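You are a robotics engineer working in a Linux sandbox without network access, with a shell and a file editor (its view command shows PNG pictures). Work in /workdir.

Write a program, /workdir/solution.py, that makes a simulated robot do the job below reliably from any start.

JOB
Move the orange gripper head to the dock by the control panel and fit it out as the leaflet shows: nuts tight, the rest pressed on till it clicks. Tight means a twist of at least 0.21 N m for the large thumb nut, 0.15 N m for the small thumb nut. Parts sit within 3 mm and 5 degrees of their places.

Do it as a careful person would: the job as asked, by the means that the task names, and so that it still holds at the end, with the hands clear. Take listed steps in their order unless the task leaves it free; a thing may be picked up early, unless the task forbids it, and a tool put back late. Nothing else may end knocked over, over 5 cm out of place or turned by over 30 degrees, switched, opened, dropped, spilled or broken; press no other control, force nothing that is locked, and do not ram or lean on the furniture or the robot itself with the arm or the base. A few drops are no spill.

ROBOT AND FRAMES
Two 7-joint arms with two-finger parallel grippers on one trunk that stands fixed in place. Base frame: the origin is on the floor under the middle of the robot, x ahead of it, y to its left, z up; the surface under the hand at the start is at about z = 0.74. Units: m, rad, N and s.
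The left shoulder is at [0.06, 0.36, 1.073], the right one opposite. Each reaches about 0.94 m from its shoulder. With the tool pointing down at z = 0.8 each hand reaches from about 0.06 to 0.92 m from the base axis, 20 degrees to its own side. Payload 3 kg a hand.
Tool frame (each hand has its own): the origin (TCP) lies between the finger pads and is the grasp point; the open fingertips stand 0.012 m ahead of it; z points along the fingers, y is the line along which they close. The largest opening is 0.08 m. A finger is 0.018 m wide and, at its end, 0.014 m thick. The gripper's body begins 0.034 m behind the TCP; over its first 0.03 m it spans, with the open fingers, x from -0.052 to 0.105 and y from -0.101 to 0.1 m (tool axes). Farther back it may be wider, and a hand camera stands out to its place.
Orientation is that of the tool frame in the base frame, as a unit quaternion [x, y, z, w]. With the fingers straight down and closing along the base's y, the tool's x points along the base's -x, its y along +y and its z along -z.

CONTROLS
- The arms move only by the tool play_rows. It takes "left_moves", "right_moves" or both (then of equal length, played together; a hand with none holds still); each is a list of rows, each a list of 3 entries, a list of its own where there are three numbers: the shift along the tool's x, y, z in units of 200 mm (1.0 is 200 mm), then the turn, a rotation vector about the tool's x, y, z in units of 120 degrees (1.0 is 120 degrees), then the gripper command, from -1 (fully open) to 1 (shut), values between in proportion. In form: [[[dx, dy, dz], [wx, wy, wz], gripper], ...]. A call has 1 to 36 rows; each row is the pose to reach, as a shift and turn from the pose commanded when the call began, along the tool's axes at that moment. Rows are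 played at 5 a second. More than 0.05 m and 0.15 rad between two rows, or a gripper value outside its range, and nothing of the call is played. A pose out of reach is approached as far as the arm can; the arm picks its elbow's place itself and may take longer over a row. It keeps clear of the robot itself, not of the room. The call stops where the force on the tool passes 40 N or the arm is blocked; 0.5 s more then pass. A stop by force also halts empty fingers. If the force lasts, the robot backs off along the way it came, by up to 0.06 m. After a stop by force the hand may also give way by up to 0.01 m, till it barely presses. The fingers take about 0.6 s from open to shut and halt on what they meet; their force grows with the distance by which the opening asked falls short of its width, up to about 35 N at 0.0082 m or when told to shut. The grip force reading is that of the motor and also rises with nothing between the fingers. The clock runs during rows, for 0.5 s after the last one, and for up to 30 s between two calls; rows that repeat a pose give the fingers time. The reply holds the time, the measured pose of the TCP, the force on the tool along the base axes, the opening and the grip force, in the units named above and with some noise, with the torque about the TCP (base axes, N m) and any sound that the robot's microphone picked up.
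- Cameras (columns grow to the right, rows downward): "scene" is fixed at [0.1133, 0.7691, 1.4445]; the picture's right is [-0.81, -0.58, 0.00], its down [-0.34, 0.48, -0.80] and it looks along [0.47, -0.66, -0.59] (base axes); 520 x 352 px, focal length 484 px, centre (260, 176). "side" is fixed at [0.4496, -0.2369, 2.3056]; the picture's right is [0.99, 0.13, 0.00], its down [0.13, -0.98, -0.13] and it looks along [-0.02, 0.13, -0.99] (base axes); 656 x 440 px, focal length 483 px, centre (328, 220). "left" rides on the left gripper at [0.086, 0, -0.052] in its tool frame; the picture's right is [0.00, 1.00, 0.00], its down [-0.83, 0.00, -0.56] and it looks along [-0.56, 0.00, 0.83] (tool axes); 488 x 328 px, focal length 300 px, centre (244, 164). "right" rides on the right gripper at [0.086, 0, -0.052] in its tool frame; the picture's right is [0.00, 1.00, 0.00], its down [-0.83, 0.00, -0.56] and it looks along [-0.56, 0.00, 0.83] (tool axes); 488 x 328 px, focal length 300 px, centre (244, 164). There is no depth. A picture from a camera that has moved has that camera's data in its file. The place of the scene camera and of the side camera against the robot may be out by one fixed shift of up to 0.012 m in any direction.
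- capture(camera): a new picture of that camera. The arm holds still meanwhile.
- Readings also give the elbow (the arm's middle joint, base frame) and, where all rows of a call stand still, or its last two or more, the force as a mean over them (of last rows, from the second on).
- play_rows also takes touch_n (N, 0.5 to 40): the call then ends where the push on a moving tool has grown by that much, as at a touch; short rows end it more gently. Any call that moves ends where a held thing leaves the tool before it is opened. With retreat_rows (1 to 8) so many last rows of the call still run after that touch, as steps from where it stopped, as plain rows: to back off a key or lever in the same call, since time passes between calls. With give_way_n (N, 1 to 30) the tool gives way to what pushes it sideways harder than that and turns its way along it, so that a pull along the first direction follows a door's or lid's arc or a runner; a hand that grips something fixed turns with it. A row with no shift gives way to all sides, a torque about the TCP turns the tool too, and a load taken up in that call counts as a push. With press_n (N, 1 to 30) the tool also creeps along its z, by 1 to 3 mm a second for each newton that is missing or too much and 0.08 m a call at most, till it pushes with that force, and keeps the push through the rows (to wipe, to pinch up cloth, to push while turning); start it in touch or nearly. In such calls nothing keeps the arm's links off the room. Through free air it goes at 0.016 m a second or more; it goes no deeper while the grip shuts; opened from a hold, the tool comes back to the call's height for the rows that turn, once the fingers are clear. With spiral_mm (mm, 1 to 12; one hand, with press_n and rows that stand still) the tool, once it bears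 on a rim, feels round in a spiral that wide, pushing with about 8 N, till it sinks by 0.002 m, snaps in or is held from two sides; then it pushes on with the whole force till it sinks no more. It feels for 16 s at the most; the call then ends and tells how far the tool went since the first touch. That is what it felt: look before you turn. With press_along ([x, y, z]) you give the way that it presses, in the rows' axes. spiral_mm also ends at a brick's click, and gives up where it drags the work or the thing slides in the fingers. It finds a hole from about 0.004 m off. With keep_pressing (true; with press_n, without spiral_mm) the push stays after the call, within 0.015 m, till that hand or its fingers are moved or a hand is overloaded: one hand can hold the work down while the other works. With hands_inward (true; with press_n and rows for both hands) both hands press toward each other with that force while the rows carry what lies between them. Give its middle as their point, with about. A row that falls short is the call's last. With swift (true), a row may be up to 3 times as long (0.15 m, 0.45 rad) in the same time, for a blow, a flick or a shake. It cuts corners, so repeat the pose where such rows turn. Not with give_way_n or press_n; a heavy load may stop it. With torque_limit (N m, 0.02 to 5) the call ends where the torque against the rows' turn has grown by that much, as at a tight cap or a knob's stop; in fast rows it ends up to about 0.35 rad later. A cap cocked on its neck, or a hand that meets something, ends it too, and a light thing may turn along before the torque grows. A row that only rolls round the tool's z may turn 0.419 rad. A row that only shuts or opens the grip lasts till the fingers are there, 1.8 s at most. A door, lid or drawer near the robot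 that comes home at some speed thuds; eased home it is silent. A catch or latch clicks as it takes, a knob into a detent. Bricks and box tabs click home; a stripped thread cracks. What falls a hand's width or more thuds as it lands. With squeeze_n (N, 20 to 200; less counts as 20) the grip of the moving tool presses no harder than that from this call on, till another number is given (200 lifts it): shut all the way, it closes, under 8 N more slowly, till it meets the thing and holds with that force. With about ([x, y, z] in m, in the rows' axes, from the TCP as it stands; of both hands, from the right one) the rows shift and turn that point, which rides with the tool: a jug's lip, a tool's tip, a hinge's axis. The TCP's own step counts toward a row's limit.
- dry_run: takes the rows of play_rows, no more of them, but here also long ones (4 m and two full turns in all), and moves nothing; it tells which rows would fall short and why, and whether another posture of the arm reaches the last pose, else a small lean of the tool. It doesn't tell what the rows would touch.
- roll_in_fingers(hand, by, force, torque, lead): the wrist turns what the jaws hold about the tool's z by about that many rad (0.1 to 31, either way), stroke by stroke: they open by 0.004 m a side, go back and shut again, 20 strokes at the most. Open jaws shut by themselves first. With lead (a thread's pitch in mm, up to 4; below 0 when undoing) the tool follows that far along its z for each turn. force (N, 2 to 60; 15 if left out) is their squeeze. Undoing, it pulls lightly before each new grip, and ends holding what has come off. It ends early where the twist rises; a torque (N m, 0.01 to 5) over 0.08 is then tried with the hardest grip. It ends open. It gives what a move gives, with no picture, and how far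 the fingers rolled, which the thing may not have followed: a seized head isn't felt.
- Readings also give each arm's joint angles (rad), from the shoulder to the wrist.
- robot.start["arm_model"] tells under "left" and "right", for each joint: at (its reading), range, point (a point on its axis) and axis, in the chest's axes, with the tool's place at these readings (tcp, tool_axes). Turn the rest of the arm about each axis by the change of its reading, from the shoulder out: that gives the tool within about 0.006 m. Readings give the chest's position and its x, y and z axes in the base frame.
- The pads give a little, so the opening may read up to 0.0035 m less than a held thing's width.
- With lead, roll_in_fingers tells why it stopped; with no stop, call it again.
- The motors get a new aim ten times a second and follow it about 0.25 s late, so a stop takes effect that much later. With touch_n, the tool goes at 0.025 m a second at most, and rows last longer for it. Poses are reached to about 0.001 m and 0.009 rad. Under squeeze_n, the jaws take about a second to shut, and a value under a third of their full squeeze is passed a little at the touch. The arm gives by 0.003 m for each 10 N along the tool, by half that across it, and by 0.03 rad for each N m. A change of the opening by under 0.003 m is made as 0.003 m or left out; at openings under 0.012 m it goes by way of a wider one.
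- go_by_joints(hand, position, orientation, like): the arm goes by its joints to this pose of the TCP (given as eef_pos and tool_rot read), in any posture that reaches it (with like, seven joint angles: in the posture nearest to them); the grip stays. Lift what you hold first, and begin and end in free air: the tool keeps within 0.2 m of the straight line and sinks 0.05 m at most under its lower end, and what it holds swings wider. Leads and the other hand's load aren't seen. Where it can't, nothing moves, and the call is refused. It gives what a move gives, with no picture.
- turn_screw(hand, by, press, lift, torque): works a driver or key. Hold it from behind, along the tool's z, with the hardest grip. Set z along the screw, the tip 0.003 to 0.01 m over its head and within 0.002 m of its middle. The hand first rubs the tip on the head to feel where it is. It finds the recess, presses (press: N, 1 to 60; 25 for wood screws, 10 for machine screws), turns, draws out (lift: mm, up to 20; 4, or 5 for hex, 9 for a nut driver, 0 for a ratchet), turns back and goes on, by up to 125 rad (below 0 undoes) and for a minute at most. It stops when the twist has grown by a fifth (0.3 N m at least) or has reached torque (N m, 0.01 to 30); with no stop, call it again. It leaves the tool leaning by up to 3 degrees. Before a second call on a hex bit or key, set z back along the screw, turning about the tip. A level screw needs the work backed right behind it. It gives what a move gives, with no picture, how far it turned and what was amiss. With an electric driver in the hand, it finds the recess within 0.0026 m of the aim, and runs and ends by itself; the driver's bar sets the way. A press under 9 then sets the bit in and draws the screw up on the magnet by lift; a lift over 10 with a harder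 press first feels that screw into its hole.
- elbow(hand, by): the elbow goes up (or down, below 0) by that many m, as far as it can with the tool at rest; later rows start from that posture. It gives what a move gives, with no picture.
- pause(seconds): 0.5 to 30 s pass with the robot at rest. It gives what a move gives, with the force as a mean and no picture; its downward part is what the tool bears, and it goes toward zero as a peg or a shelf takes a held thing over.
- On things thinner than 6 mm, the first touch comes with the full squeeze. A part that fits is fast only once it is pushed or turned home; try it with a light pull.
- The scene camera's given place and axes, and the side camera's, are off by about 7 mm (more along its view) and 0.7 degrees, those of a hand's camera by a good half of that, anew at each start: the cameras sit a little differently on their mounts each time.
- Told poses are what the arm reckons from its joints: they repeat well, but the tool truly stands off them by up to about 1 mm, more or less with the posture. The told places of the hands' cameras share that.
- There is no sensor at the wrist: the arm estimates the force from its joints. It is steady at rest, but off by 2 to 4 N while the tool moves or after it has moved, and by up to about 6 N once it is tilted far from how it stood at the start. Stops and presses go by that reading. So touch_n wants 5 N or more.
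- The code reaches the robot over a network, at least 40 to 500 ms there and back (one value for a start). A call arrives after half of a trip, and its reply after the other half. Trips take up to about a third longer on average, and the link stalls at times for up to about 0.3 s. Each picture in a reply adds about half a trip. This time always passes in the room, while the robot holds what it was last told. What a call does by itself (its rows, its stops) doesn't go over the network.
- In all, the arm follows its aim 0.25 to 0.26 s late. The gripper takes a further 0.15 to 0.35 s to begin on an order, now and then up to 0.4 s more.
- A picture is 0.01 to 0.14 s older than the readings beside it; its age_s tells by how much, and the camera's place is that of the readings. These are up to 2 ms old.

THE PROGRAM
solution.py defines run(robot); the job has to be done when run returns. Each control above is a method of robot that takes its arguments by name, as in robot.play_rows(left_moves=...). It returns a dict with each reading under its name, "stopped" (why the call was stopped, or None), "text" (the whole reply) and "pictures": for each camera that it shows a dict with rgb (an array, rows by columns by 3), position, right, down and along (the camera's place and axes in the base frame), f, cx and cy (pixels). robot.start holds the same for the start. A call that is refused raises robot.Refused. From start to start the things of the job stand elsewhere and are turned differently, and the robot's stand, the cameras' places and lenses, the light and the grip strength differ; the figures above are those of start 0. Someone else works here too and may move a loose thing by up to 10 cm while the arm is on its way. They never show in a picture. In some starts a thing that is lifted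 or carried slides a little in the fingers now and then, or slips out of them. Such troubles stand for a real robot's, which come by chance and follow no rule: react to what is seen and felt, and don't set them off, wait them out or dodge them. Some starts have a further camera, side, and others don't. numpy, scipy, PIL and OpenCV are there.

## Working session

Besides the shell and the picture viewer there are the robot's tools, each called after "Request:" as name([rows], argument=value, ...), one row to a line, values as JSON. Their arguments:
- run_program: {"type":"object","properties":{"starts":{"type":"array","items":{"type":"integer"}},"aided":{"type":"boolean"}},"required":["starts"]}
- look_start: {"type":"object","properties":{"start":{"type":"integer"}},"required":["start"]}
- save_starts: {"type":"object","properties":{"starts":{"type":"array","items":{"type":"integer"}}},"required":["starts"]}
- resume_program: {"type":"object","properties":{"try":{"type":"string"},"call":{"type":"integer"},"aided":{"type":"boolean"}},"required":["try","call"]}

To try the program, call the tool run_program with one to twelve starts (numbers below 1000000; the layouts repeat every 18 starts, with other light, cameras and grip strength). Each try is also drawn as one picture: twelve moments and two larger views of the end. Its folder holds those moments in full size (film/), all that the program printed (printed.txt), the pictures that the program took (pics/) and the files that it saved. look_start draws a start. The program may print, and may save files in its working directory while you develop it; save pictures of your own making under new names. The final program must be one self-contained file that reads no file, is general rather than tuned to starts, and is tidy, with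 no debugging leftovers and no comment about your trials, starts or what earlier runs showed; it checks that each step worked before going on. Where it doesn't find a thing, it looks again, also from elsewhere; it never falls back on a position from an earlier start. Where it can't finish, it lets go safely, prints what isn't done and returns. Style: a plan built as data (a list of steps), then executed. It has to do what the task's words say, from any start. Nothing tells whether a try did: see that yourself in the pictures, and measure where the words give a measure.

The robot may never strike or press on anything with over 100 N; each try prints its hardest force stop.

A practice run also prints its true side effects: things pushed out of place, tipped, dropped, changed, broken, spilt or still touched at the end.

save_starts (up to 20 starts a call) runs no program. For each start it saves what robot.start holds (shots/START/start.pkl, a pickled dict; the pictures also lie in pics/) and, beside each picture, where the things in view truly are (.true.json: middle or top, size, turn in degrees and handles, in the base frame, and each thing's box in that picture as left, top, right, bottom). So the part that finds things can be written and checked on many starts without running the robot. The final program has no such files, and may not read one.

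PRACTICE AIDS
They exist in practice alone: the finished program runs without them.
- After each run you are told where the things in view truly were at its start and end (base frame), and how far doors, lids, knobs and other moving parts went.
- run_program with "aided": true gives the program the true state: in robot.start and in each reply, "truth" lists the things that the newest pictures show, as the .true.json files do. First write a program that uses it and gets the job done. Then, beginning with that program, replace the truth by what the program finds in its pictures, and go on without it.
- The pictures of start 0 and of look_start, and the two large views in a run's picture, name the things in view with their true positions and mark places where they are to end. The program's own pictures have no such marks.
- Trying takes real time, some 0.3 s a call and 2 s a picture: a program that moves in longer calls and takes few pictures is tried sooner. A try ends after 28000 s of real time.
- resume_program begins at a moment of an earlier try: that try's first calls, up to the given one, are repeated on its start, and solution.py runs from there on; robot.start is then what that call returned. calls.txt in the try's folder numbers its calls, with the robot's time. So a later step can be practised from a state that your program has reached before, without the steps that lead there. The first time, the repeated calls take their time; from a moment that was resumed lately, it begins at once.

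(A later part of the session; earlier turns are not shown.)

```bash
cd /workdir; cat src/50_job.py
```

```text
# ---------------------------------------------------------------- the job

HOVER = 0.09
DOCK_SEARCH = [(0.58, 0.05), (0.7, 0.2), (0.45, 0.2), (0.45, -0.1), (0.7, -0.15), (0.55, 0.45), (0.55, -0.4)]
# Yaw from the arm's bearing, lean, distance, and aim to the side.
CALIBRATION_VIEWS = [(0, 0.6, 0.3, 0), (0, 0.6, 0.3, 0.11), (1.2, 0.3, 0.3, 0), (1.2, 0, 0.34, 0), (0, 0, 0.32, 0),
                     (-1.2, 0, 0.34, 0), (-1.2, 0.45, 0.3, 0)]
# Aim ahead of the dock, distance and lean; then the aims to the side for each arm.
SURVEY_ROWS = [(-0.1, 0.38, 0.5), (0.18, 0.42, 0.15)]
SURVEY_COLUMNS = {"left": (0.08, 0.36), "right": (-0.2, -0.47)}
TRIES = 8


class Job:
    def __init__(self, robot):
        self.arms = [Arm(robot, "left"), Arm(robot, "right")]
        self.bench = Bench()
        self.chooser = Chooser(self.bench, self.arms)

    # ------------------------------------------------------------ moving about

    def fly(self, arm, goal, opening=None):
        """Take the hand to goal over everything on the bench, the other hand making room first."""
        for other in self.arms:
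            if other is not arm:
                self.park(other)
        self.route(arm, goal, opening or arm.asked_opening)

    def park(self, arm):
        if apart(arm.pose, arm.home) > 0.02:
            self.route(arm, arm.home, arm.asked_opening)

    def route(self, arm, goal, opening):
        cloud = np.vstack([self.bench.known(), self.bench.unknown()])
        boxes = np.vstack([hand_boxes(max(opening, arm.opening))] + ([load_box(arm.load)] if arm.load else []))
        for z in [*np.arange(TABLE, TRAVEL_Z, 0.01), TRAVEL_Z]:
            ends = [at_height(tool, max(z, tool[2, 3])) for tool in (arm.pose, goal)]
            way = ends[:1] + arm.path(*ends, 0.015)
            if all(lowest(tool, boxes) > 0.02 and clearance(tool, boxes, cloud).min() > 0.015 for tool in way):
                break
        stops = []
        if ends[0][2, 3] > arm.pose[2, 3] + 0.001:
            stops += [(tool, arm.asked_opening) for tool in arm.path(arm.pose, ends[0], 0.02) + ends[:1]]
        stops.append((ends[1], opening))
        if ends[1][2, 3] > goal[2, 3] + 0.001:
            stops += [(tool, opening) for tool in ends[1:] * 2 + arm.path(ends[1], goal, 0.02)]
        if not arm.follow(stops):
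            raise Trouble("the hand was stopped on its way")

    def view(self, arm, point, distance, yaw, lean):
        self.fly(arm, arm.aimed_at(point, distance, yaw, lean), FULL_OPENING)
        return arm.look()

    # ------------------------------------------------------------ looking about

    def nearest_arm(self, point):
        return min(self.arms, key=lambda arm: length(np.asarray(point)[:2] - arm.shoulder))

    def get_bearings(self):
        """Find the dock, calibrate both cameras on it and find the parts."""
        shots, dock = [], None
        for spot in DOCK_SEARCH:
            shots.append(self.view(self.nearest_arm(spot), (*spot, TABLE), 0.42, 0, 0.3))
            dock = find_dock(shots)
            if dock is not None:
                break
        else:
            raise Trouble("the dock was not found")
        for arm in self.arms:
            shots, dock = self.calibrate(arm, dock)
            self.bench.fixed[:] = self.bench.fixed or [Part(DOCK, dock)]
            self.bench.take_in(shots + self.survey(arm))

    def calibrate(self, arm, dock):
        for closer in (0, 0.03):
            shots = [self.view(arm, apply(level(*dock[:3, 3], arm.bearing(dock) + yaw), (0, side, 0)),
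                               distance + closer, arm.bearing(dock) + yaw, lean)
                     for yaw, lean, distance, side in CALIBRATION_VIEWS]
            frame, share = calibrate(arm, shots, dock)
            note("calibrated", arm=arm.name, mount=arm.mount, dock=frame, share=share)  #dev
            if share > 0.6:
                arm.bench_tones = np.median([shot.bench_tones for shot in shots], 0)
                note("tones", arm=arm.name, tones=arm.bench_tones)  #dev
                return shots, frame
        raise Trouble(f"the {arm.name} camera could not be calibrated")

    def survey(self, arm, shift=(0, 0)):
        """Pictures of this arm's half of the bench."""
        x, y = self.bench.fixed[0].frame[:2, 3] + shift
        return [self.view(arm, (x + ahead, y + side, TABLE), distance, 0, lean)
                for i, side in enumerate(SURVEY_COLUMNS[arm.name])
                for ahead, distance, lean in SURVEY_ROWS[::-1 if i % 2 else 1]]

    def look_round(self, point):
        """Look at a place from three sides."""
        arm = self.nearest_arm(point)
        bearing = arm.bearing(pose(point))
        self.bench.take_in([self.view(arm, (*point[:2], TABLE), 0.38, bearing + yaw, lean)
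                            for yaw, lean in ((0.9, 0.1), (0, 0.45), (-0.9, 0.1))])

    def loose_parts(self, kind):
        """The parts of this kind on the bench, searched for if none is known."""
        searches = [(arm, shift) for shift in ((0, 0), (0.06, 0.12), (-0.05, -0.12)) for arm in self.arms[::-1]]
        while not Bench.of_kind(kind, self.bench.loose):
            if not searches:
                raise Trouble(f"no {kind.name} was found")
            self.bench.take_in(self.survey(*searches.pop(0)))
        return Bench.of_kind(kind, self.bench.loose)

    def refit(self, shot, part, shift, turn, hidden_by=()):
        """The part where its edges are in the picture, with the share of them found as its score."""
        covers = [piece for other in hidden_by if other is not part for piece in other.pieces
                  if other.middle[2] > part.middle[2]]
        frame, share = fit_pose([shot], part.kind.edges, part.frame, shift, turn, (8, 4, 2, 2), covers)
        return Part(part.kind, frame, share)

    # ------------------------------------------------------------ taking up and putting down

    def grasp_pose(self, arm, part, hold):
        cost, tool = Room(self.bench, part).easiest(arm, part, hold, GRIP_PLAY)
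        if cost == math.inf:
            raise Trouble(f"there is no room to grip the {part.kind.name}")
        return tool

    def pick(self, move):
        """Look at the part from above, straddle it, look again, grip it and check the grip."""
        arm, part, kind = move.arm, move.part, move.part.kind
        back, opening = level(0, 0, -HOVER), min(FULL_OPENING, kind.width + GRIP_PLAY)
        self.fly(arm, self.grasp_pose(arm, part, move.hold) @ back, opening)
        shot = arm.look()
        self.bench.take_in([shot])
        seen = [other for other in Bench.of_kind(kind, self.bench.loose)
                if other is not part and apart(other.frame, part.frame) < 0.012]
        note("hover", kind=kind.name, was=part.frame, seen=[(p.frame, p.score) for p in seen])  #dev
        if not seen:
            self.lose(part)
        part = seen[0]
        tool = self.grasp_pose(arm, part, move.hold)
        if length(rotvec_of(inverse(arm.pose) @ tool)) > 0.1:
            self.fly(arm, tool @ back)
        arm.move(tool @ back)
        if not arm.move(tool, 0.005, touch_n=7):
            arm.move(tool @ back, 0.02)
            self.lose(part)
        free = 1e-4 if kind is not HEAD else 0.02
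        close = self.refit(arm.look(), part, (0.003, 0.003, free / 10), (free, free, 1e-4 if kind.round else 0.05))
        note("close", kind=kind.name, was=part.frame, seen=close.frame, share=close.score)  #dev
        if close.score < 0.4 or apart(close.frame, part.frame) > 0.005:
            arm.move(tool @ back, 0.02)
            self.lose(part)
        arm.settle(close.frame @ inverse(part.frame) @ tool)
        held = inverse(arm.pose) @ close.frame
        held[1, 3] = 0
        arm.load = Part(kind, held)
        self.bench.loose.remove(part)
        arm.grip(SHUT)
        note("gripped", kind=kind.name, held=held, opening=arm.opening)  #dev
        if not arm.holding:
            self.let_go(arm)
            self.lose(part)

    def lose(self, part):
        """Forget where the part was, and look for it there."""
        self.bench.loose = [other for other in self.bench.loose if other is not part]
        self.look_round(part.middle)
        raise Trouble(f"the {part.kind.name} was not where it was expected")

    def let_go(self, arm, rise=0.07):
        part = arm.carried
        arm.load = None
        arm.grip(min(FULL_OPENING, part.kind.width + RELEASE_PLAY))
        arm.move(arm.pose @ level(0, 0, -rise), 0.02)
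        return part

    def measure_load(self, arm, shot):
        """Bring the load's place in the fingers up to date."""
        load = arm.load
        pivot = apply(inverse(load.frame), (0, 0, 0))
        spread = (0.001, 0.0003, 0.0002, 0.003, 0.003, 1e-4) if load.kind.round else (0.002, 0.0005, 0.002, 0.01, 0.04, 0.02)
        change, share = fit_edges([shot], load.kind.edges, lambda values, _: shot.tool @ nudged(load.frame, values, pivot),
                                  spread, (10, 6, 3, 2))
        note("in hand", kind=load.kind.name, change=change, share=share, held=load.frame)  #dev
        if share < 0.4 or not arm.holding:
            raise Trouble(f"the {load.kind.name} does not sit in the fingers as it should")
        load.frame = nudged(load.frame, change, pivot)

    def bring_over(self, arm, target, height):
        """Carry the load to this height over the target and look; gives the spin chosen for it."""
        cost, tool = Room(self.bench).easiest(arm, target, arm.load.frame, RELEASE_PLAY)
        if cost == math.inf:
            raise Trouble(f"there is no room to put the {target.kind.name} down")
        spin = inverse(target.frame) @ tool @ arm.load.frame
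        self.fly(arm, raised(tool, height))
        shot = arm.look()
        self.measure_load(arm, shot)
        return spin, shot

    def put_down(self, arm, stand):
        """Stand the load on the bench."""
        spin, shot = self.bring_over(arm, stand, 0.045)
        tool = stand.frame @ spin @ inverse(arm.load.frame)
        arm.move(raised(tool, 0.04))
        arm.move(raised(tool, -0.0005), 0.005, touch_n=6)
        if arm.pose[2, 3] > tool[2, 3] + 0.006:
            raise Trouble("something is in the way on the bench")
        part = self.let_go(arm)
        self.bench.loose.append(Part(part.kind, level(*part.frame[:2, 3], TABLE, yaw_of(stand.frame))))

    def shift(self, parts):
        """Move one of the parts, or what is in their way, to a better place on the bench."""
        move = self.chooser.way_round(parts)
        if move is None:
            self.look_round(parts[0].middle)
            raise Trouble(f"the {parts[0].kind.name} is out of reach")
        note("relay", kind=move.part.kind.name, arm=move.arm.name, cost=move.cost, to=move.target.frame)  #dev
        self.pick(move)
        self.put_down(move.arm, move.target)

    # ------------------------------------------------------------ fitting parts

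    def fit_on(self, arm, step, seat):
        """Bring the load onto its seat, make it fast, let go and check it."""
        lead_in = step.lead_in / 1000
        spin, shot = self.bring_over(arm, seat, lead_in + 0.008)
        if seat.base.kind is not DOCK:
            base = self.refit(shot, seat.base, (0.001, 0.001, 0.0003), (0.002, 0.002, 0.03 if seat.base.kind is FINGER else 0.005),
                              self.bench.fixed + [arm.carried])
            note("base", kind=base.kind.name, was=seat.base.frame, seen=base.frame, share=base.score)  #dev
            if base.score > 0.5:
                seat = replace(seat, base=base)
        tool = seat.frame @ spin @ inverse(arm.load.frame)
        arm.settle(raised(tool, lead_in + 0.003))
        arm.move(raised(tool, -0.001), 0.004, touch_n=7)
        note("lowered", kind=step.kind.name, tool=tool, at=arm.pose, seat=seat.frame)  #dev
        getattr(self, step.means)(arm, tool, *step.settings)
        self.let_go(arm, 0.1 if step.kind is HEAD else 0.06)
        self.check_seated(arm, Part(step.kind, seat.frame))

    def check_seated(self, arm, part):
        turn = 1e-4 if part.kind.round else 0.04
        seen = self.refit(arm.look(), part, (0.002, 0.002, 0.0005), (0.005, 0.005, turn), self.bench.fixed)
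        note("seated", kind=part.kind.name, was=part.frame, seen=seen.frame, share=seen.score)  #dev
        if seen.score < 0.35 or length(seen.middle - part.middle) > 0.003:
            self.look_round(part.middle)
            raise Trouble(f"the {part.kind.name} is not seen on its seat")
        self.bench.fixed.append(part if part.kind.round else Part(part.kind, level(*seen.frame[:2, 3], part.frame[2, 3], yaw_of(seen.frame))))

    @staticmethod
    def sink(arm, tool, height, force):
        """Feel for the hole unless the hand is down to this height over tool already, and check that it gets there."""
        if arm.pose[2, 3] > tool[2, 3] + height + 0.001:
            arm.press(force)
            note("pressed", tool=tool, at=arm.pose, heard=arm.heard)  #dev
        if arm.pose[2, 3] > tool[2, 3] + height + 0.002 or not arm.holding:
            raise Trouble(f"the {arm.load.kind.name} does not go on")

    def lay_on(self, arm, tool):
        self.sink(arm, tool, 0, 12)

    def press_on(self, arm, tool):
        arm.heard = ""
        self.sink(arm, tool, 0, 26)
        if not arm.heard:
            arm.press(30)
            note("pressed again", tool=tool, at=arm.pose, heard=arm.heard)  #dev
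        if not arm.heard:
            raise Trouble(f"the {arm.load.kind.name} did not click")

    def screw_on(self, arm, tool, thread):
        """Set the nut on its thread, run it down in light strokes and tighten it."""
        self.sink(arm, tool, thread.length, 8)
        width = arm.load.kind.width
        wide = width + 0.009
        seated = tool_at(*arm.carried.middle[:2], tool[2, 3], yaw_of(tool))
        low, high = Room(self.bench).sweep(arm, seated, wide)
        note("sweep", low=low, high=high)  #dev
        if high - low < 0.3:
            raise Trouble("there is no room to turn the nut")
        load, arm.load = arm.load, None
        arm.grip(wide)
        arm.move(raised(seated, thread.length) @ level(0, 0, 0, high))
        rise = thread.pitch * (high - low) / (2 * math.pi)
        turns = np.linspace(0, low - high, math.ceil((high - low) / 0.41) + 1)
        stroke = [(level(0, 0, 0, turn), wide) for turn in (*turns, turns[-1])]
        stroke += [(level(0, 0, rise * (1 - turn / turns[-1]), turn), width - 0.0045) for turn in turns[::-1]]
        for _ in range(int((thread.length - 0.0005) / rise)):
            if arm.rows(stroke)["stopped"]:
                break
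        note("stroked", at=arm.pose, tool=tool)  #dev
        begin = seated @ level(0, 0, 0, low)
        for _ in range(math.ceil(thread.length / rise)):
            arm.grip(wide)
            arm.move(begin)
            rose = arm.roll(high - low, thread)
            note("rolled", rose=rose, at=arm.pose)  #dev
            if rose or _ * (high - low) > 5:
                arm.grip(wide)
                arm.move(begin)
                if self.tighten(arm, high - low) > thread.torque:
                    arm.load = load
                    return
        arm.load = load
        raise Trouble("the nut does not get tight")

    @staticmethod
    def tighten(arm, sweep):
        """Turn on in small steps with the hardest grip, till the fingers slide; gives the twist reached."""
        def twists(count, step, opening):
            return [arm.rows([(level(0, 0, 0, step), opening)])[arm.name + "_torque"][2] for _ in range(count)]

        idle = twists(6, 0.03, arm.asked_opening)
        arm.grip(SHUT)
        readings = twists(min(12, int((sweep - 0.18) / 0.045)), 0.045, SHUT)
        note("twists", idle=np.array(idle), readings=np.array(readings))  #dev
        return np.convolve(readings, np.ones(4) / 4, "valid").max() - np.mean(idle[3:])

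    # ------------------------------------------------------------ carrying out the plan

    def clear_dock(self):
        """Move parts away that would be hard to get at later."""
        for kind in SMALL_KINDS:
            for part in Bench.of_kind(kind, self.bench.loose):
                if part in self.bench.loose and self.chooser.hemmed_in(part):
                    self.shift([part])

    def carry_out(self, step):
        while seats := [seat for seat in step.seats_on(self.bench.fixed) if not self.bench.filled(seat)]:
            parts = self.loose_parts(step.kind)
            move = self.chooser.direct(parts, seats)
            if move is None:
                self.shift(parts)
                continue
            note("move", kind=step.kind.name, arm=move.arm.name, cost=move.cost, at=move.part.frame, state=self)  #dev
            self.pick(move)
            self.fit_on(move.arm, step, move.target)

    def recover(self):
        """Get the hands free again after trouble."""
        for arm in self.arms:
            if arm.load and arm.holding:
                arm.move(raised(arm.pose, 0.035), 0.01)
                held = Move(0, arm, arm.carried, arm.load.frame, None)
                self.put_down(arm, self.chooser.relay([held]).target)
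            elif arm.load:
                part = arm.carried
                arm.load = None
                arm.move(raised(arm.pose, 0.035), 0.01)
                self.look_round(part.middle)

    def persist(self, action, *arguments):
        for attempt in range(TRIES):
            try:
                self.recover()
                return action(*arguments)
            except Trouble as trouble:
                note("trouble", what=str(trouble))  #dev
                last = trouble
        raise last

    def finish(self):
        for arm in self.arms:
            self.park(arm)


def run(robot):
    robot = dev_begin(robot)  #dev
    job = Job(robot)
    steps = list(PLAN)
    try:
        if not dev_resume(job):  #dev
            job.persist(job.get_bearings)  #dedent
            job.persist(job.clear_dock)  #dedent
        while steps:
            job.persist(job.carry_out, steps[0])
            steps.pop(0)
    except (Trouble, robot.Refused) as trouble:
        print(f"Stopped: {trouble}. Not done: {', '.join(step.kind.name for step in steps)}.")
    job.finish()
    note("end")  #dev
```

```bash
cd /workdir; cat src/20_vision.py src/30_find.py
```

```text
# ---------------------------------------------------------------- pictures

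def disc(radius):
    return cv2.getStructuringElement(cv2.MORPH_ELLIPSE, (2 * radius + 1, 2 * radius + 1))


class Shot:
    """A hand camera's picture, with the pose of the tool that it was taken from."""

    def __init__(self, picture, arm):
        self.arm, self.opening = arm, arm.opening
        self.rgb = np.asarray(picture["rgb"], np.float32)
        self.focal = picture["f"]
        self.centre = np.array([picture["cx"], picture["cy"]]) - 0.5
        axes = np.column_stack([picture["right"], picture["down"], picture["along"]])
        self.tool = pose(rotvec=Rotation.from_matrix(axes).as_rotvec()) @ inverse(CAMERA_ON_TOOL)
        self.tool[:3, 3] = arm.pose[:3, 3]

    @property
    def camera(self):
        return self.tool @ CAMERA_ON_TOOL @ self.arm.mount

    def project(self, points):
        camera = self.camera
        local = (np.asarray(points) - camera[:3, 3]) @ camera[:3, :3]
        return self.centre + self.focal * local[..., :2] / np.maximum(local[..., 2:], 1e-3)

    def rays(self, pixels):
        flat = (np.asarray(pixels, float) - self.centre) / self.focal
        return np.concatenate([flat, np.ones_like(flat[..., :1])], -1) @ self.camera[:3, :3].T

    def on_plane(self, pixels, z):
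        rays, origin = self.rays(pixels), self.camera[:3, 3]
        return origin + rays * (z - origin[2]) / np.minimum(rays[..., 2:], -1e-3)

    def hull(self, points):
        return cv2.convexHull(self.project(points).astype(np.float32))[:, 0]

    def outside(self, pixels, points, margin):
        """Which pixels lie clear of the convex piece that the points span."""
        hull = self.hull(points)
        return np.array([cv2.pointPolygonTest(hull, (float(u), float(v)), True) < -margin for u, v in pixels], bool)

    def shows(self, pixels, margin=4):
        """Which pixels lie inside the picture and clear of the robot's fingers."""
        size = np.array(self.rgb.shape[1::-1])
        return ((pixels > margin) & (pixels < size - 1 - margin)).all(-1) & (self.sample(self.blind, pixels) == 0)

    @staticmethod
    def sample(image, pixels, how=cv2.INTER_LINEAR):
        grid = np.asarray(pixels, np.float32).reshape(len(pixels), -1, 2)
        values = cv2.remap(image, grid[..., 0], grid[..., 1], how, borderMode=cv2.BORDER_REPLICATE)
        return values.reshape(np.shape(pixels)[:-1] + image.shape[2:])

    def paint(self, pieces, corner=0, shape=None):
        """A mask of the pieces, over the whole picture or a window of it."""
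        mask = np.zeros(shape or self.rgb.shape[:2], np.uint8)
        for points in pieces:
            corners = np.clip(self.hull(points) - corner, -20000, 20000)
            cv2.fillConvexPoly(mask, np.round(corners * 8).astype(np.int32), 1, shift=3)
        return mask

    @cached_property
    def blind(self):
        mask = self.paint([apply(self.tool, piece) for piece in finger_pieces(self.opening)])
        return cv2.dilate(mask, disc(3))

    @cached_property
    def raw_tones(self):
        """Redness, blueness and brightness, all logarithmic."""
        red, green, blue = np.moveaxis(cv2.GaussianBlur(self.rgb, (0, 0), 0.7) + 4, 2, 0)
        return np.log(np.dstack([red / green, blue / green, (red + green + blue) / 3]))

    @cached_property
    def bench_tones(self):
        """The bench's tones: those known for this camera, or else of the yellowest wide and dull area."""
        tones = cv2.blur(self.raw_tones, (5, 5))[::3, ::3].reshape(-1, 3)
        guess = self.arm.bench_tones
        if guess is None:
            dull = tones[(tones[:, 2] > 3.9) & (abs(tones[:, 0]) < 0.3) & (abs(tones[:, 1] + 0.15) < 0.45)]
            guess = np.median(dull[dull[:, 1] <= np.percentile(dull[:, 1], 30)], 0) if len(dull) else tones.mean(0)
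        alike = (abs(tones - guess) < (0.06, 0.08, 0.6)).all(1)
        return np.median(tones[alike], 0) if alike.mean() > 0.1 else guess

    @cached_property
    def balanced(self):
        """The picture scaled so that the bench is a middling grey."""
        red, blue, bright = self.bench_tones
        return self.rgb * np.exp(np.float32([-red, 0, -blue]) + 4.8 - bright)

    @cached_property
    def masks(self):
        """Colours, judged against the bench."""
        tones = self.raw_tones - self.bench_tones
        red, blue, bright = np.moveaxis(cv2.blur(tones, (3, 3)), 2, 0)
        bench = (abs(red) < 0.05) & (blue > -0.13) & (blue < 0.05) & (bright > -1.3) & (self.rgb.min(2) < 235)
        weight = (bench & (abs(bright) < 0.7)).astype(np.float32)
        light = cv2.GaussianBlur(weight * bright, (0, 0), 20) / (cv2.GaussianBlur(weight, (0, 0), 20) + 0.02)
        red, blue, bright = np.moveaxis(tones, 2, 0)
        bright = bright - light
        bench &= (bright > -0.8) & (bright < 0.25)
        masks = {"bench": bench, "any": ~bench, "dark": bright < -0.6,
                 "yellow": (blue < -0.25) & (red > -0.2) & (red < 0.45) & (bright > -1.5),
                 "orange": (red > 0.5) & (bright > -1.2),
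                 "blue": (blue > 0.42) & (red < -0.15) & (bright > -1.4),
                 "black": (bright < -0.9) & (abs(blue - 0.1) < 0.4)}
        return {name: (mask & (self.blind == 0)).astype(np.uint8) for name, mask in masks.items()}

    def blobs(self, colour, least=25, known=0):
        """The patches of one colour outside the known mask, each as an array of pixels."""
        mask = cv2.morphologyEx(self.masks[colour] * (known == 0), cv2.MORPH_CLOSE, disc(1))
        _, labels, stats, _ = cv2.connectedComponentsWithStats(cv2.morphologyEx(mask, cv2.MORPH_OPEN, disc(1)))
        return [np.argwhere(labels == label)[:, ::-1].astype(float)
                for label in range(1, len(stats)) if stats[label, cv2.CC_STAT_AREA] >= least]


# ---------------------------------------------------------------- fitting edges

def edge_samples(shot, frame, edges, covers=()):
    """Visible points along the edges in the thing's frame, with their inward normals in the picture and tints."""
    samples = []
    for edge in edges:
        corners = edge.points
        if edge.solid:
            pixels = shot.project(apply(frame, corners)).astype(np.float32)
            corners = corners[cv2.convexHull(pixels, clockwise=True, returnPoints=False)[:, 0]]
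        elif (shot.camera[:3, 3] - apply(frame, corners[0])) @ frame[:3, 2] < 0:
            continue
        corners = np.vstack([corners, corners[:1]])
        pixels = shot.project(apply(frame, corners))
        run = np.r_[0, np.cumsum(np.linalg.norm(np.diff(pixels, axis=0), axis=1))]
        stops = np.linspace(0, run[-1], int(np.clip(run[-1] / 3, 16, 110)), endpoint=False)
        points, before, after = (np.column_stack([np.interp(stops + shift, run, c, period=run[-1]) for c in corners.T])
                                 for shift in (0, -1.5, 1.5))
        pixels = shot.project(apply(frame, points))
        along = shot.project(apply(frame, after)) - shot.project(apply(frame, before))
        along /= np.linalg.norm(along, axis=1, keepdims=True) + 1e-9
        keep = shot.shows(pixels)
        for piece in [apply(frame, piece) for piece in edge.hidden_by] + list(covers):
            keep &= shot.outside(pixels, piece, 1.5)
        samples.append(np.hstack([points, along[:, ::-1] * (1, -1), np.tile(edge.tint, (len(points), 1))])[keep])
    return np.vstack(samples + [np.zeros((0, 8))])


def seek_edges(shot, frame, samples, reach):
    """The strongest edge within reach pixels across each sample, and whether there is one."""
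    pixels, normals, tints = shot.project(apply(frame, samples[:, :3])), samples[:, 3:5], samples[:, 5:]
    offsets = np.arange(-reach - 1, reach + 1.01, 0.25)
    across = pixels[:, None] + offsets[:, None] * normals[:, None]
    sideways = (normals[:, ::-1] * (1, -1))[:, None]
    profile = sum(shot.sample(shot.balanced, across + k * sideways, cv2.INTER_CUBIC) for k in (-1, 0, 1)) / 3
    change, offsets = profile[:, 6:] - profile[:, :-6], offsets[3:-3]
    strength = np.where(tints.any(1)[:, None], (change * tints[:, None]).sum(2), np.linalg.norm(change, axis=2) / 2)
    padded = np.pad(strength, ((0, 0), (1, 1)), constant_values=np.inf)
    peaks = (strength >= padded[:, :-2]) & (strength >= padded[:, 2:])
    best = np.clip(np.argmax(peaks * strength * np.exp(-0.5 * (offsets / reach) ** 2), 1), 1, len(offsets) - 2)
    rows = np.arange(len(best))
    left, middle, right = (strength[rows, best + k] for k in (-1, 0, 1))
    offset = offsets[best] + 0.25 * np.clip((left - right) / (2 * (left - 2 * middle + right) - 1e-6), -1, 1)
    return pixels + offset[:, None] * normals, peaks[rows, best] & (middle > 7)


def fit_edges(shots, edges, place, spread, reaches, covers=()):
    """Find the parameters for which place(parameters, shot) lays the edges onto those in the pictures.

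    They start at zero and are expected within their spread. Also gives the share of
    the visible edges that was found where it should be.
    """
    spread = np.asarray(spread, float)
    scaled, share = np.zeros(len(spread)), 0.0
    for reach in reaches:
        seen, total = [], 0
        for shot in shots:
            frame = place(scaled * spread, shot)
            samples = edge_samples(shot, frame, edges, covers)
            total += len(samples)
            if len(samples):
                pixels, found = seek_edges(shot, frame, samples, reach)
                seen.append((shot, samples[found], pixels[found]))
        if sum(len(samples) for _, samples, _ in seen) < 8:
            return scaled * spread, 0.0
        scale = max(0.5, reach / 4)

        def misses(values):
            return np.concatenate([((shot.project(apply(frame, samples[:, :3])) - pixels) * samples[:, 3:5]).sum(1)
                                   for shot, samples, pixels in seen for frame in [place(values * spread, shot)]])

        def cost(values):
            miss = misses(values) / scale
            return np.r_[0.5 * np.sign(miss) * np.sqrt(np.log1p(miss ** 2)), values]

        scaled = least_squares(cost, scaled, max_nfev=12, ftol=1e-4, diff_step=None).x
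        share = np.sum(abs(misses(scaled)) < 1.2) / total
    return scaled * spread, float(share)


def nudged(frame, change, pivot=(0, 0, 0)):
    """The frame shifted and turned (about a pivot of its own) along the base's axes."""
    middle = apply(frame, pivot)
    return pose(middle + change[:3], change[3:6]) @ pose(-middle) @ frame


def fit_pose(shots, edges, guess, shift, turn, reaches=(6, 3, 2), covers=()):
    """A thing's pose from its edges; shift and turn tell how far off the guess may be on each base axis."""
    pivot = edges[0].points.mean(0)
    spread = np.r_[np.broadcast_to(shift, 3), np.broadcast_to(turn, 3)]
    change, share = fit_edges(shots, edges, lambda values, _: nudged(guess, values, pivot), spread, reaches, covers)
    return nudged(guess, change, pivot), share


# ---------------------------------------------------------------- finding things

def find_dock(shots):
    """The dock's rough pose from the yellow marks on its corners, or None."""
    marks = []
    for shot in shots:
        for blob in shot.blobs("yellow", 60):
            spots = shot.on_plane(blob, DOCK_TOP)[:, :2].astype(np.float32)
            short, long = sorted(cv2.minAreaRect(spots)[1])
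            if 0.006 < short < 0.017 and 0.027 < long < 0.041:
                marks.append(spots.mean(0))
    best, best_count = None, 2
    for a, b in itertools.permutations(marks, 2):
        for i, j in itertools.combinations(range(4), 2):
            seen, known = b - a, (MARK_MIDDLES[j] - MARK_MIDDLES[i])[:2]
            yaw = wrap(math.atan2(seen[1], seen[0]) - math.atan2(known[1], known[0]))
            if abs(length(seen) - length(known)) > 0.012 or abs(yaw) > 0.5:
                continue
            dock = level(*(a + b) / 2, DOCK_TOP, yaw) @ pose(-(MARK_MIDDLES[i] + MARK_MIDDLES[j]) / 2)
            gaps = [min(length(mark - middle[:2]) for mark in marks) for middle in apply(dock, MARK_MIDDLES)]
            count = sum(1 - gap / 0.05 for gap in gaps if gap < 0.015)
            if count > best_count:
                best, best_count = dock, count
    return best


def calibrate(arm, shots, guess):
    """Fit how the camera sits on the hand, together with the dock's pose as this arm reckons it."""
    def place(values, _):
        arm.mount = pose(values[:3], values[3:6])
        return nudged(guess, values[6:])

    spread = [0.004, 0.004, 0.008] + [0.008] * 3 + [0.01, 0.01, 0.0005, 0.0005, 0.0005, 0.03]
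    values, share = fit_edges(shots, DOCK.edges, place, spread, (14, 10, 6, 3, 2, 2))
    return place(values, None), share


def find_fixtures(shots, dock):
    """The control panel and the tray, where their edges are seen beside the dock."""
    fits = [(part.kind, *fit_pose(shots, part.kind.edges, dock @ part.frame, (0.004, 0.004, 1e-4), (1e-4, 1e-4, 0.02)))
            for part in FIXTURES]
    return [Part(kind, frame, share) for kind, frame, share in fits if share > 0.25]


def find_head(shots):
    """The head's rough pose from its orange body, or None."""
    best, best_score = None, 0.0
    for shot in shots:
        for blob in shot.blobs("orange", 500):
            spots = shot.on_plane(blob, TABLE + 0.05)[:, :2].astype(np.float32)
            middle, sides, angle = cv2.minAreaRect(spots)
            yaw = math.radians(angle + (90 if sides[0] < sides[1] else 0))
            if 0.1 < max(sides) < 0.2 and 0.045 < min(sides) < 0.11:
                guess = level(*middle, TABLE + 0.006, yaw)
                frame, score = fit_head([shot], guess)
                score *= shot.shows(shot.project(apply(frame, HEAD.pieces[0]))).mean()
                if score > best_score:
                    best, best_score = frame, score
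    return best


def fit_head(shots, guess):
    rough, _ = fit_pose(shots, HEAD.edges[:1], guess, (0.01, 0.01, 0.004), 0.08, (16, 8))
    return fit_pose(shots, HEAD.edges, rough, 0.005, 0.08, (8, 5, 3, 2))



def likeness(shot, part):
    """How well the picture's colours match the part and the bare bench round it, from 0 to 1."""
    pieces = part.pieces
    pixels = shot.project(np.vstack(pieces))
    if shot.shows(pixels, 1).mean() < 0.9:
        return 0.0
    rim = max(4, round(np.ptp(pixels, axis=0).max() / 10))
    corner = np.maximum(pixels.min(0).astype(int) - rim - 2, 0)
    window = np.s_[corner[1]:int(pixels[:, 1].max()) + rim + 3, corner[0]:int(pixels[:, 0].max()) + rim + 3]
    masks = {name: mask[window] for name, mask in shot.masks.items()}
    inside, agreed = np.zeros_like(masks["any"]), np.zeros(masks["any"].shape)
    eye = shot.camera[:3, 3]
    for piece, colour in sorted(zip(pieces, part.kind.colours), key=lambda pair: -length(pair[0].mean(0) - eye)):
        area = shot.paint([piece], corner, inside.shape) > 0
        inside[area] = 1
        agreed[area] = 0.5 * masks["any"][area] + 0.5 * masks[colour][area]
    beside = cv2.dilate(inside, disc(rim + 1)) > cv2.dilate(inside, disc(1))
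    bare = min(1.0, masks["bench"][beside].mean() / 0.5)
    return bare * agreed.sum() / (inside.sum() + masks[part.kind.colours[0]][beside].sum())


def placed_at(shot, kind, rest, pixel):
    """The part resting so on the bench that the piece to recognise it by is seen at this pixel."""
    pieces = kind.pieces[:1] if kind.round else kind.pieces[:2]
    middle = apply(rest, np.mean([piece.mean(0) for piece in pieces], 0))
    return Part(kind, pose(shot.on_plane(pixel, TABLE + middle[2]) - middle) @ rest)


def rests(kind):
    return [level(0, 0, 0, yaw) for yaw in ([0] if kind.round else np.arange(0, 2 * math.pi, math.pi / 12))]


def measured(shot, part, reaches=(5, 3, 2)):
    """The resting part, moved to where its edges are in the picture, with a score for the match."""
    turn = 1e-4 if part.kind.round and tilt_of(part.frame) < 0.1 else 0.15
    frame, share = fit_pose([shot], part.kind.edges, part.frame, (0.004, 0.004, 1e-4), (1e-4, 1e-4, turn), reaches)
    part = Part(part.kind, frame)
    part.score = likeness(shot, part) * min(1.0, 0.4 + 0.75 * share)
    return part


def find_parts(shot, fixed):
    """The small parts in a picture, apart from those that are fixed in place."""
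    known = cv2.dilate(shot.paint([piece for part in fixed for piece in part.pieces]), disc(3))
    found = []
    for colour in ("yellow", "blue", "black", "any"):
        for blob in shot.blobs(colour, known=known):
            size = np.ptp(shot.on_plane(blob, TABLE + 0.015), axis=0).max()
            if not (0.045 < size < 0.13 if colour == "any" else 0.01 < size < 0.08):
                continue
            options = [placed_at(shot, kind, rest, blob.mean(0))
                       for kind in SMALL_KINDS if kind.colours[0] == colour for rest in rests(kind)]
            for part in options:
                part.score = likeness(shot, part)
            options.sort(key=lambda part: -part.score)
            options = [measured(shot, part) for part in options[:2] if part.score > max(0.35, options[0].score - 0.2)]
            found += sorted(options, key=lambda part: -part.score)[:1]
    return [part for part in found if part.score > 0.45]
```

```bash
cd /workdir; cat src/40_bench.py src/45_plan.py src/47_choose.py
```

```text
# ---------------------------------------------------------------- room for the hand

CORNER = np.array([0.15, -0.85])
COARSE, FINE = 0.01, 0.0025
LEVELS = np.arange(0, 0.28, 0.015)
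VOXELS = np.stack(np.meshgrid(CORNER[0] + COARSE * np.arange(100), CORNER[1] + COARSE * np.arange(170),
                              TABLE + LEVELS, indexing="ij"), -1).astype(np.float32)


def hand_boxes(opening):
    """Boxes that cover the hand and all behind it: least and most x, least and most |y|, and most z."""
    half = opening * 500
    return millimetres([(-9, 9, half, half + 14.5, 12), (-10, 10, half, half + 21, -10),
                        (-10, 10, half, half + 27, -20), (-22, 22, -1, 101, -34), (-54, 0, -1, 17, -44),
                        (0, 108, -1, 14, -48), (-54, 108, -1, 35, -64), (-60, 60, -1, 60, -95)])


def load_box(load):
    x, y, z = np.vstack(load.pieces).T
    return np.array([[x.min(), x.max(), -1, abs(y).max(), z.max()]])


def clearance(tool, boxes, cloud):
    """The least gap between each box on the tool and the points; below zero where they overlap."""
    cloud = cloud[(abs(cloud[:, :2] - tool[:2, 3]) < 0.17).all(1)]
    x, y, z = ((cloud - tool[:3, 3]) @ tool[:3, :3]).T[:, :, None]
    gaps = np.maximum.reduce([boxes[:, 0] - x, x - boxes[:, 1], boxes[:, 2] - abs(y), abs(y) - boxes[:, 3],
                              z - boxes[:, 4]])
    return gaps.min(0, initial=0.05)


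def lowest(tool, boxes):
    """The height of the hand's lowest corner over the bench."""
    corners = [(x, y, box[4]) for box in boxes for x in box[:2] for y in (-box[3], box[3])]
    return apply(tool, corners)[:, 2].min() - TABLE


def tops(part):
    """Points that cover the top of each piece of the part."""
    points = []
    for piece in part.pieces:
        low = piece[:, :2].min(0)
        outline = cv2.convexHull(np.round((piece[:, :2] - low) / FINE).astype(np.int32))
        area = cv2.fillConvexPoly(np.zeros(outline.max((0, 1))[::-1] + 1, np.uint8), outline, 1)
        inside = cv2.erode(area, disc(1), borderValue=0)
        inside[::3, ::3] = 0
        spots = low + np.argwhere(area > inside)[:, ::-1] * FINE
        points.append(np.column_stack([spots, np.full(len(spots), piece[:, 2].max())]))
    return np.vstack(points)


class Bench:
    """What is known to stand on the bench, and where the pictures showed the air to be free."""

    def __init__(self):
        self.fixed, self.loose = [], []
        self.free = np.zeros(VOXELS.shape[:3], bool)
        self.bare = np.zeros(VOXELS.shape[:2], bool)

    def take_in(self, shots):
        """Bring the loose parts and the free air up to date."""
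        for shot in shots:
            self.loose = [part for part in self.loose if not self.gone(shot, part)]
        if not self.of_kind(HEAD, self.fixed):
            self.follow_head(shots)
        known = self.fixed + self.of_kind(HEAD, self.loose)
        seen = sorted((part for shot in shots for part in find_parts(shot, known)), key=lambda part: -part.score)
        while seen:
            group = [part for part in seen if length(part.middle - seen[0].middle) < 0.025]
            seen = [part for part in seen if part not in group]
            best = max(group, key=lambda a: a.score + sum(b.score ** 4 for b in group if b.kind is a.kind))
            old = [part for part in self.loose if length(part.middle - best.middle) < 0.025]
            if best.score > 0.55 or (best.score > 0.45 and not old):
                self.loose = [part for part in self.loose if part not in old] + [best]
        for shot in shots:
            self.carve(shot)

    @staticmethod
    def of_kind(kind, parts):
        return [part for part in parts if part.kind is kind]

    def filled(self, seat):
        return any(apart(part.frame, seat.frame) < 0.012 for part in self.of_kind(seat.kind, self.fixed))

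    def follow_head(self, shots):
        for guess in [part.frame for part in self.of_kind(HEAD, self.loose)] + [None]:
            guess = find_head(shots) if guess is None else guess
            views = [shot for shot in shots if guess is not None
                     and shot.shows(shot.project(apply(guess, HEAD.pieces[0]))).mean() > 0.5]
            frame, share = fit_head(views, guess) if views else (None, 0.0)
            if share > 0.5:
                self.loose = [part for part in self.loose if part.kind is not HEAD] + [Part(HEAD, frame, share)]
                return

    @staticmethod
    def gone(shot, part):
        pixels = shot.project(np.vstack(part.pieces))
        return shot.shows(pixels).mean() > 0.7 and shot.masks["bench"][shot.paint(part.pieces) > 0].mean() > 0.6

    def carve(self, shot):
        """All air before the bare bench and before known things is free."""
        known = cv2.dilate(shot.paint([piece for part in self.fixed + self.loose for piece in part.pieces]), disc(6))
        clear = cv2.morphologyEx(shot.masks["bench"] | known & (shot.blind == 0), cv2.MORPH_CLOSE, disc(1))
        clear = cv2.erode(clear, disc(2), borderValue=0)
        pixels = shot.project(VOXELS)
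        self.free |= shot.sample(clear, pixels, cv2.INTER_NEAREST) > 0
        self.bare |= shot.sample(clear & shot.masks["bench"], pixels[:, :, 0], cv2.INTER_NEAREST) > 0

    def heights(self):
        """How high unknown things may stand on each cell; past the bench's front and ends nothing does."""
        heights = np.where(self.free.any(2), LEVELS[self.free.argmax(2)], LEVELS[-1])
        rows, columns = np.nonzero(self.free[..., 0])
        if len(rows):
            heights[:int(np.percentile(rows, 0.5)) + 2] = 0
            heights[:, :int(np.percentile(columns, 0.3)) + 2] = 0
        return heights

    def unknown(self):
        """Points on the top of what is not known to be free."""
        heights = self.heights()
        return np.column_stack([CORNER + np.argwhere(heights > 0) * COARSE, TABLE + heights[heights > 0]])

    def known(self, without=None):
        """Points on the top of the dock and the parts."""
        return np.vstack([np.zeros((0, 3))] + [tops(part) for part in self.fixed + self.loose if part is not without])

    def spacing(self):
        """For each cell, how far the bench is bare round it."""
        bare = cv2.morphologyEx(self.bare.astype(np.uint8), cv2.MORPH_CLOSE, disc(1))
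        bare[tuple(np.round((self.known()[:, :2] - CORNER) / COARSE).astype(int).T)] = 0
        return COARSE * cv2.distanceTransform(bare, cv2.DIST_L2, 5)


# ---------------------------------------------------------------- the plan

@dataclass(eq=False)
class Step:
    """Put a part of one kind on each seat (x, y, z in mm, and a yaw) of each base.

    lead_in is the length in mm of the stud or pin that the part goes over; means names
    the method of Job that makes it fast, and settings are passed to that.
    """
    kind: Kind
    base: Kind
    seats: list
    lead_in: float
    means: str
    settings: tuple = ()

    def seats_on(self, parts):
        return [Seat(part, level(*millimetres(seat[:3]), seat[3]), self.kind)
                for part in parts if part.kind is self.base for seat in self.seats]


@dataclass(eq=False)
class Seat:
    base: Part
    offset: np.ndarray
    kind: Kind

    @property
    def frame(self):
        return self.base.frame @ self.offset


@dataclass
class Thread:
    pitch: float
    length: float
    torque: float


PLAN = [
    Step(HEAD, DOCK, [(0, 0, 0, math.pi / 2)], 21, "lay_on"),
    Step(LARGE_NUT, HEAD, [(0, -68, 8, 0), (0, 68, 8, 0)], 13, "screw_on", (Thread(0.00125, 0.0075, 0.21),)),
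    Step(FINGER, HEAD, [(44, 0, 61, 0), (-44, 0, 61, math.pi)], 26, "lay_on"),
    Step(SMALL_NUT, HEAD, [(58, 0, 75, 0), (-58, 0, 75, 0)], 12, "screw_on", (Thread(0.001, 0.006, 0.15),)),
    Step(PUSHER, HEAD, [(0, 0, 55, 0)], 13, "press_on"),
    Step(TIP, FINGER, [(-17, -30, 14, 0), (-17, 30, 14, 0)], 14, "press_on"),
    Step(COUPLING, HEAD, [(93, 0, 30, 0), (-93, 0, 30, 0)], 13, "press_on"),
]


def assembled(dock):
    """All parts as they will stand in the end."""
    parts = [dock]
    for step in PLAN:
        parts += [Part(step.kind, seat.frame) for seat in step.seats_on(parts)]
    return parts[1:]


# ---------------------------------------------------------------- choosing arms and grips

GRIP_PLAY, RELEASE_PLAY = 0.016, 0.010
LEANS = (0, -0.18, -0.35, 0.25)


@dataclass(eq=False)
class Move:
    """A way to take a part to a target (a seat or a place on the bench)."""
    cost: float
    arm: Arm
    part: Part
    hold: np.ndarray
    target: object


def holds(kind, leans=(0,)):
    """The ways to hold a standing part, each as its pose in the tool frame."""
    return [inverse(raised(level(*kind.grip_point, yaw), 0.004 * abs(lean)) @ DOWN @ pose(rotvec=(0, lean, 0)))
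            for yaw in ((0, math.pi) if kind.symmetry == 1 else (0,)) for lean in leans]


class Room:
    """Rates tool poses by how easily an arm gets there among the things on the bench."""

    def __init__(self, bench, without=None, extra=()):
        self.known = np.vstack([bench.known(without), *map(tops, extra)])
        self.unknown = bench.unknown()

    def cost(self, arm, tool, opening):
        boxes = hand_boxes(opening)
        if not arm.reaches(tool) or lowest(tool, boxes) < 0.0015:
            return math.inf
        gaps = clearance(tool, boxes, self.known)
        if gaps.min() < 0.0005:
            return math.inf
        gaps = np.minimum(gaps, clearance(tool, boxes, self.unknown) + 0.005)
        crowding = np.sum(np.maximum(0, 1 - gaps / 0.015) ** 2)
        return crowding + 0.03 * arm.wrist(tool) ** 2 + 20 * max(0, arm.stretch(tool) - 0.7) + 3 * tilt_of(tool)

    def easiest(self, arm, thing, hold, play):
        """The least cost of having the part, held so, where the thing is, and the tool's pose for it."""
        tools = [thing.frame @ spin @ inverse(hold) for spin in thing.kind.spins]
        return min(((self.cost(arm, tool, thing.kind.width + play), tool) for tool in tools), key=lambda pair: pair[0])

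    def sweep(self, arm, tool, opening):
        """The lowest and highest turn about the tool's axis between which the hand is free."""
        boxes = hand_boxes(opening)

        def limit(way):
            for turn in way * np.arange(0.03, 2.6, 0.03):
                turned_tool = tool @ level(0, 0, 0, turn)
                if abs(arm.wrist(tool) - turn) > WRIST_RANGE or clearance(turned_tool, boxes, self.known).min() < 0.003:
                    break
            return turn - way * 0.03

        low, high = limit(-1), limit(1)
        excess = max(0.0, high - low - 2.5) / (high - low + 1e-9)
        return low * (1 - excess), high * (1 - excess)


class Chooser:
    """Chooses which arm takes which part where, and how it holds it."""

    def __init__(self, bench, arms):
        self.bench, self.arms = bench, arms

    def picks(self, parts, leans=(0,), extra=()):
        """All ways to take up one of the parts, the easiest first."""
        moves = [Move(room.easiest(arm, part, hold, GRIP_PLAY)[0], arm, part, hold, None)
                 for part in parts for room in [Room(self.bench, part, extra)]
                 for arm in self.arms for hold in holds(part.kind, leans)]
        return sorted((move for move in moves if move.cost < math.inf), key=lambda move: move.cost)

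    @staticmethod
    def best(picks, targets, room):
        """The easiest of the picks that goes on to one of the targets, or None."""
        moves = [replace(pick, target=target,
                         cost=pick.cost + room.easiest(pick.arm, target, pick.hold, RELEASE_PLAY)[0])
                 for pick in picks for target in targets]
        return min((move for move in moves if move.cost < math.inf), key=lambda move: move.cost, default=None)

    def direct(self, parts, seats):
        return self.best(self.picks(parts), seats, Room(self.bench))

    def relay(self, picks):
        """A move to a stand on the bare bench from which the part can go straight to a seat, or None."""
        if not picks:
            return None
        kind, finished = picks[0].part.kind, assembled(self.bench.fixed[0])
        room, later = Room(self.bench), Room(self.bench, extra=finished)
        seats = [seat for seat in Bench.of_kind(kind, finished) if not self.bench.filled(seat)]
        onward = [(arm, hold) for arm in self.arms for hold in holds(kind)
                  if any(room.easiest(arm, seat, hold, RELEASE_PLAY)[0] < math.inf for seat in seats)]
        for group in ([pick for pick in picks if pick.cost < picks[0].cost + 1], picks):
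            for stand in self.stands(kind, picks[0].part.middle):
                if any(later.easiest(arm, stand, hold, GRIP_PLAY)[0] < 1.5 for arm, hold in onward):
                    move = self.best(group, [stand], room)
                    if move:
                        return move
        return None

    def stands(self, kind, near):
        """Where a part could stand on the bare bench: the roomy, handy and near places first."""
        spacing = self.bench.spacing()
        cells = 2 * np.argwhere(spacing[::2, ::2] > 0.02)
        spots = CORNER + COARSE * cells
        stretches = np.max([np.linalg.norm(spots - arm.shoulder, axis=1) for arm in self.arms], 0)
        ratings = 4 * np.maximum(stretches, 0.68) + np.linalg.norm(spots - near[:2], axis=1)
        options = []
        for yaw in [0] if kind.round else np.arange(0, 2 * math.pi, math.pi / 6):
            footprint = np.round(tops(Part(kind, level(0, 0, 0, yaw)))[:, :2] / COARSE).astype(int)
            under = np.clip(cells[:, None] + np.unique(footprint, axis=0), 0, np.array(spacing.shape) - 1)
            gaps = spacing[under[..., 0], under[..., 1]].min(1)
            options += [(rating + 10 * max(0, 0.05 - gap), *spot, yaw)
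                        for rating, gap, spot in zip(ratings, gaps, spots) if gap > 0.015]
        return (Part(kind, level(x, y, TABLE, yaw)) for _, x, y, yaw in sorted(options))

    def way_round(self, parts):
        """A move that brings one of the parts to a better place, or else takes a neighbour out of its way."""
        def gap(other):
            return min(apart(other.frame, part.frame) for part in parts)

        neighbours = sorted((other for other in self.bench.loose if 0 < gap(other) < 0.1), key=gap)
        groups = [parts] + [[other] for other in neighbours]
        return next(filter(None, (self.relay(self.picks(group, LEANS)) for group in groups)), None)

    def hemmed_in(self, part):
        """Whether the part will be hard to get at once the steps up to its own are done."""
        finished = assembled(self.bench.fixed[0])
        before = finished[:max(i for i, other in enumerate(finished) if other.kind is part.kind)]
        now, later = (min((pick.cost for pick in self.picks([part], LEANS, extra)), default=math.inf)
                      for extra in ((), before))
        return later > now + 1.5
```

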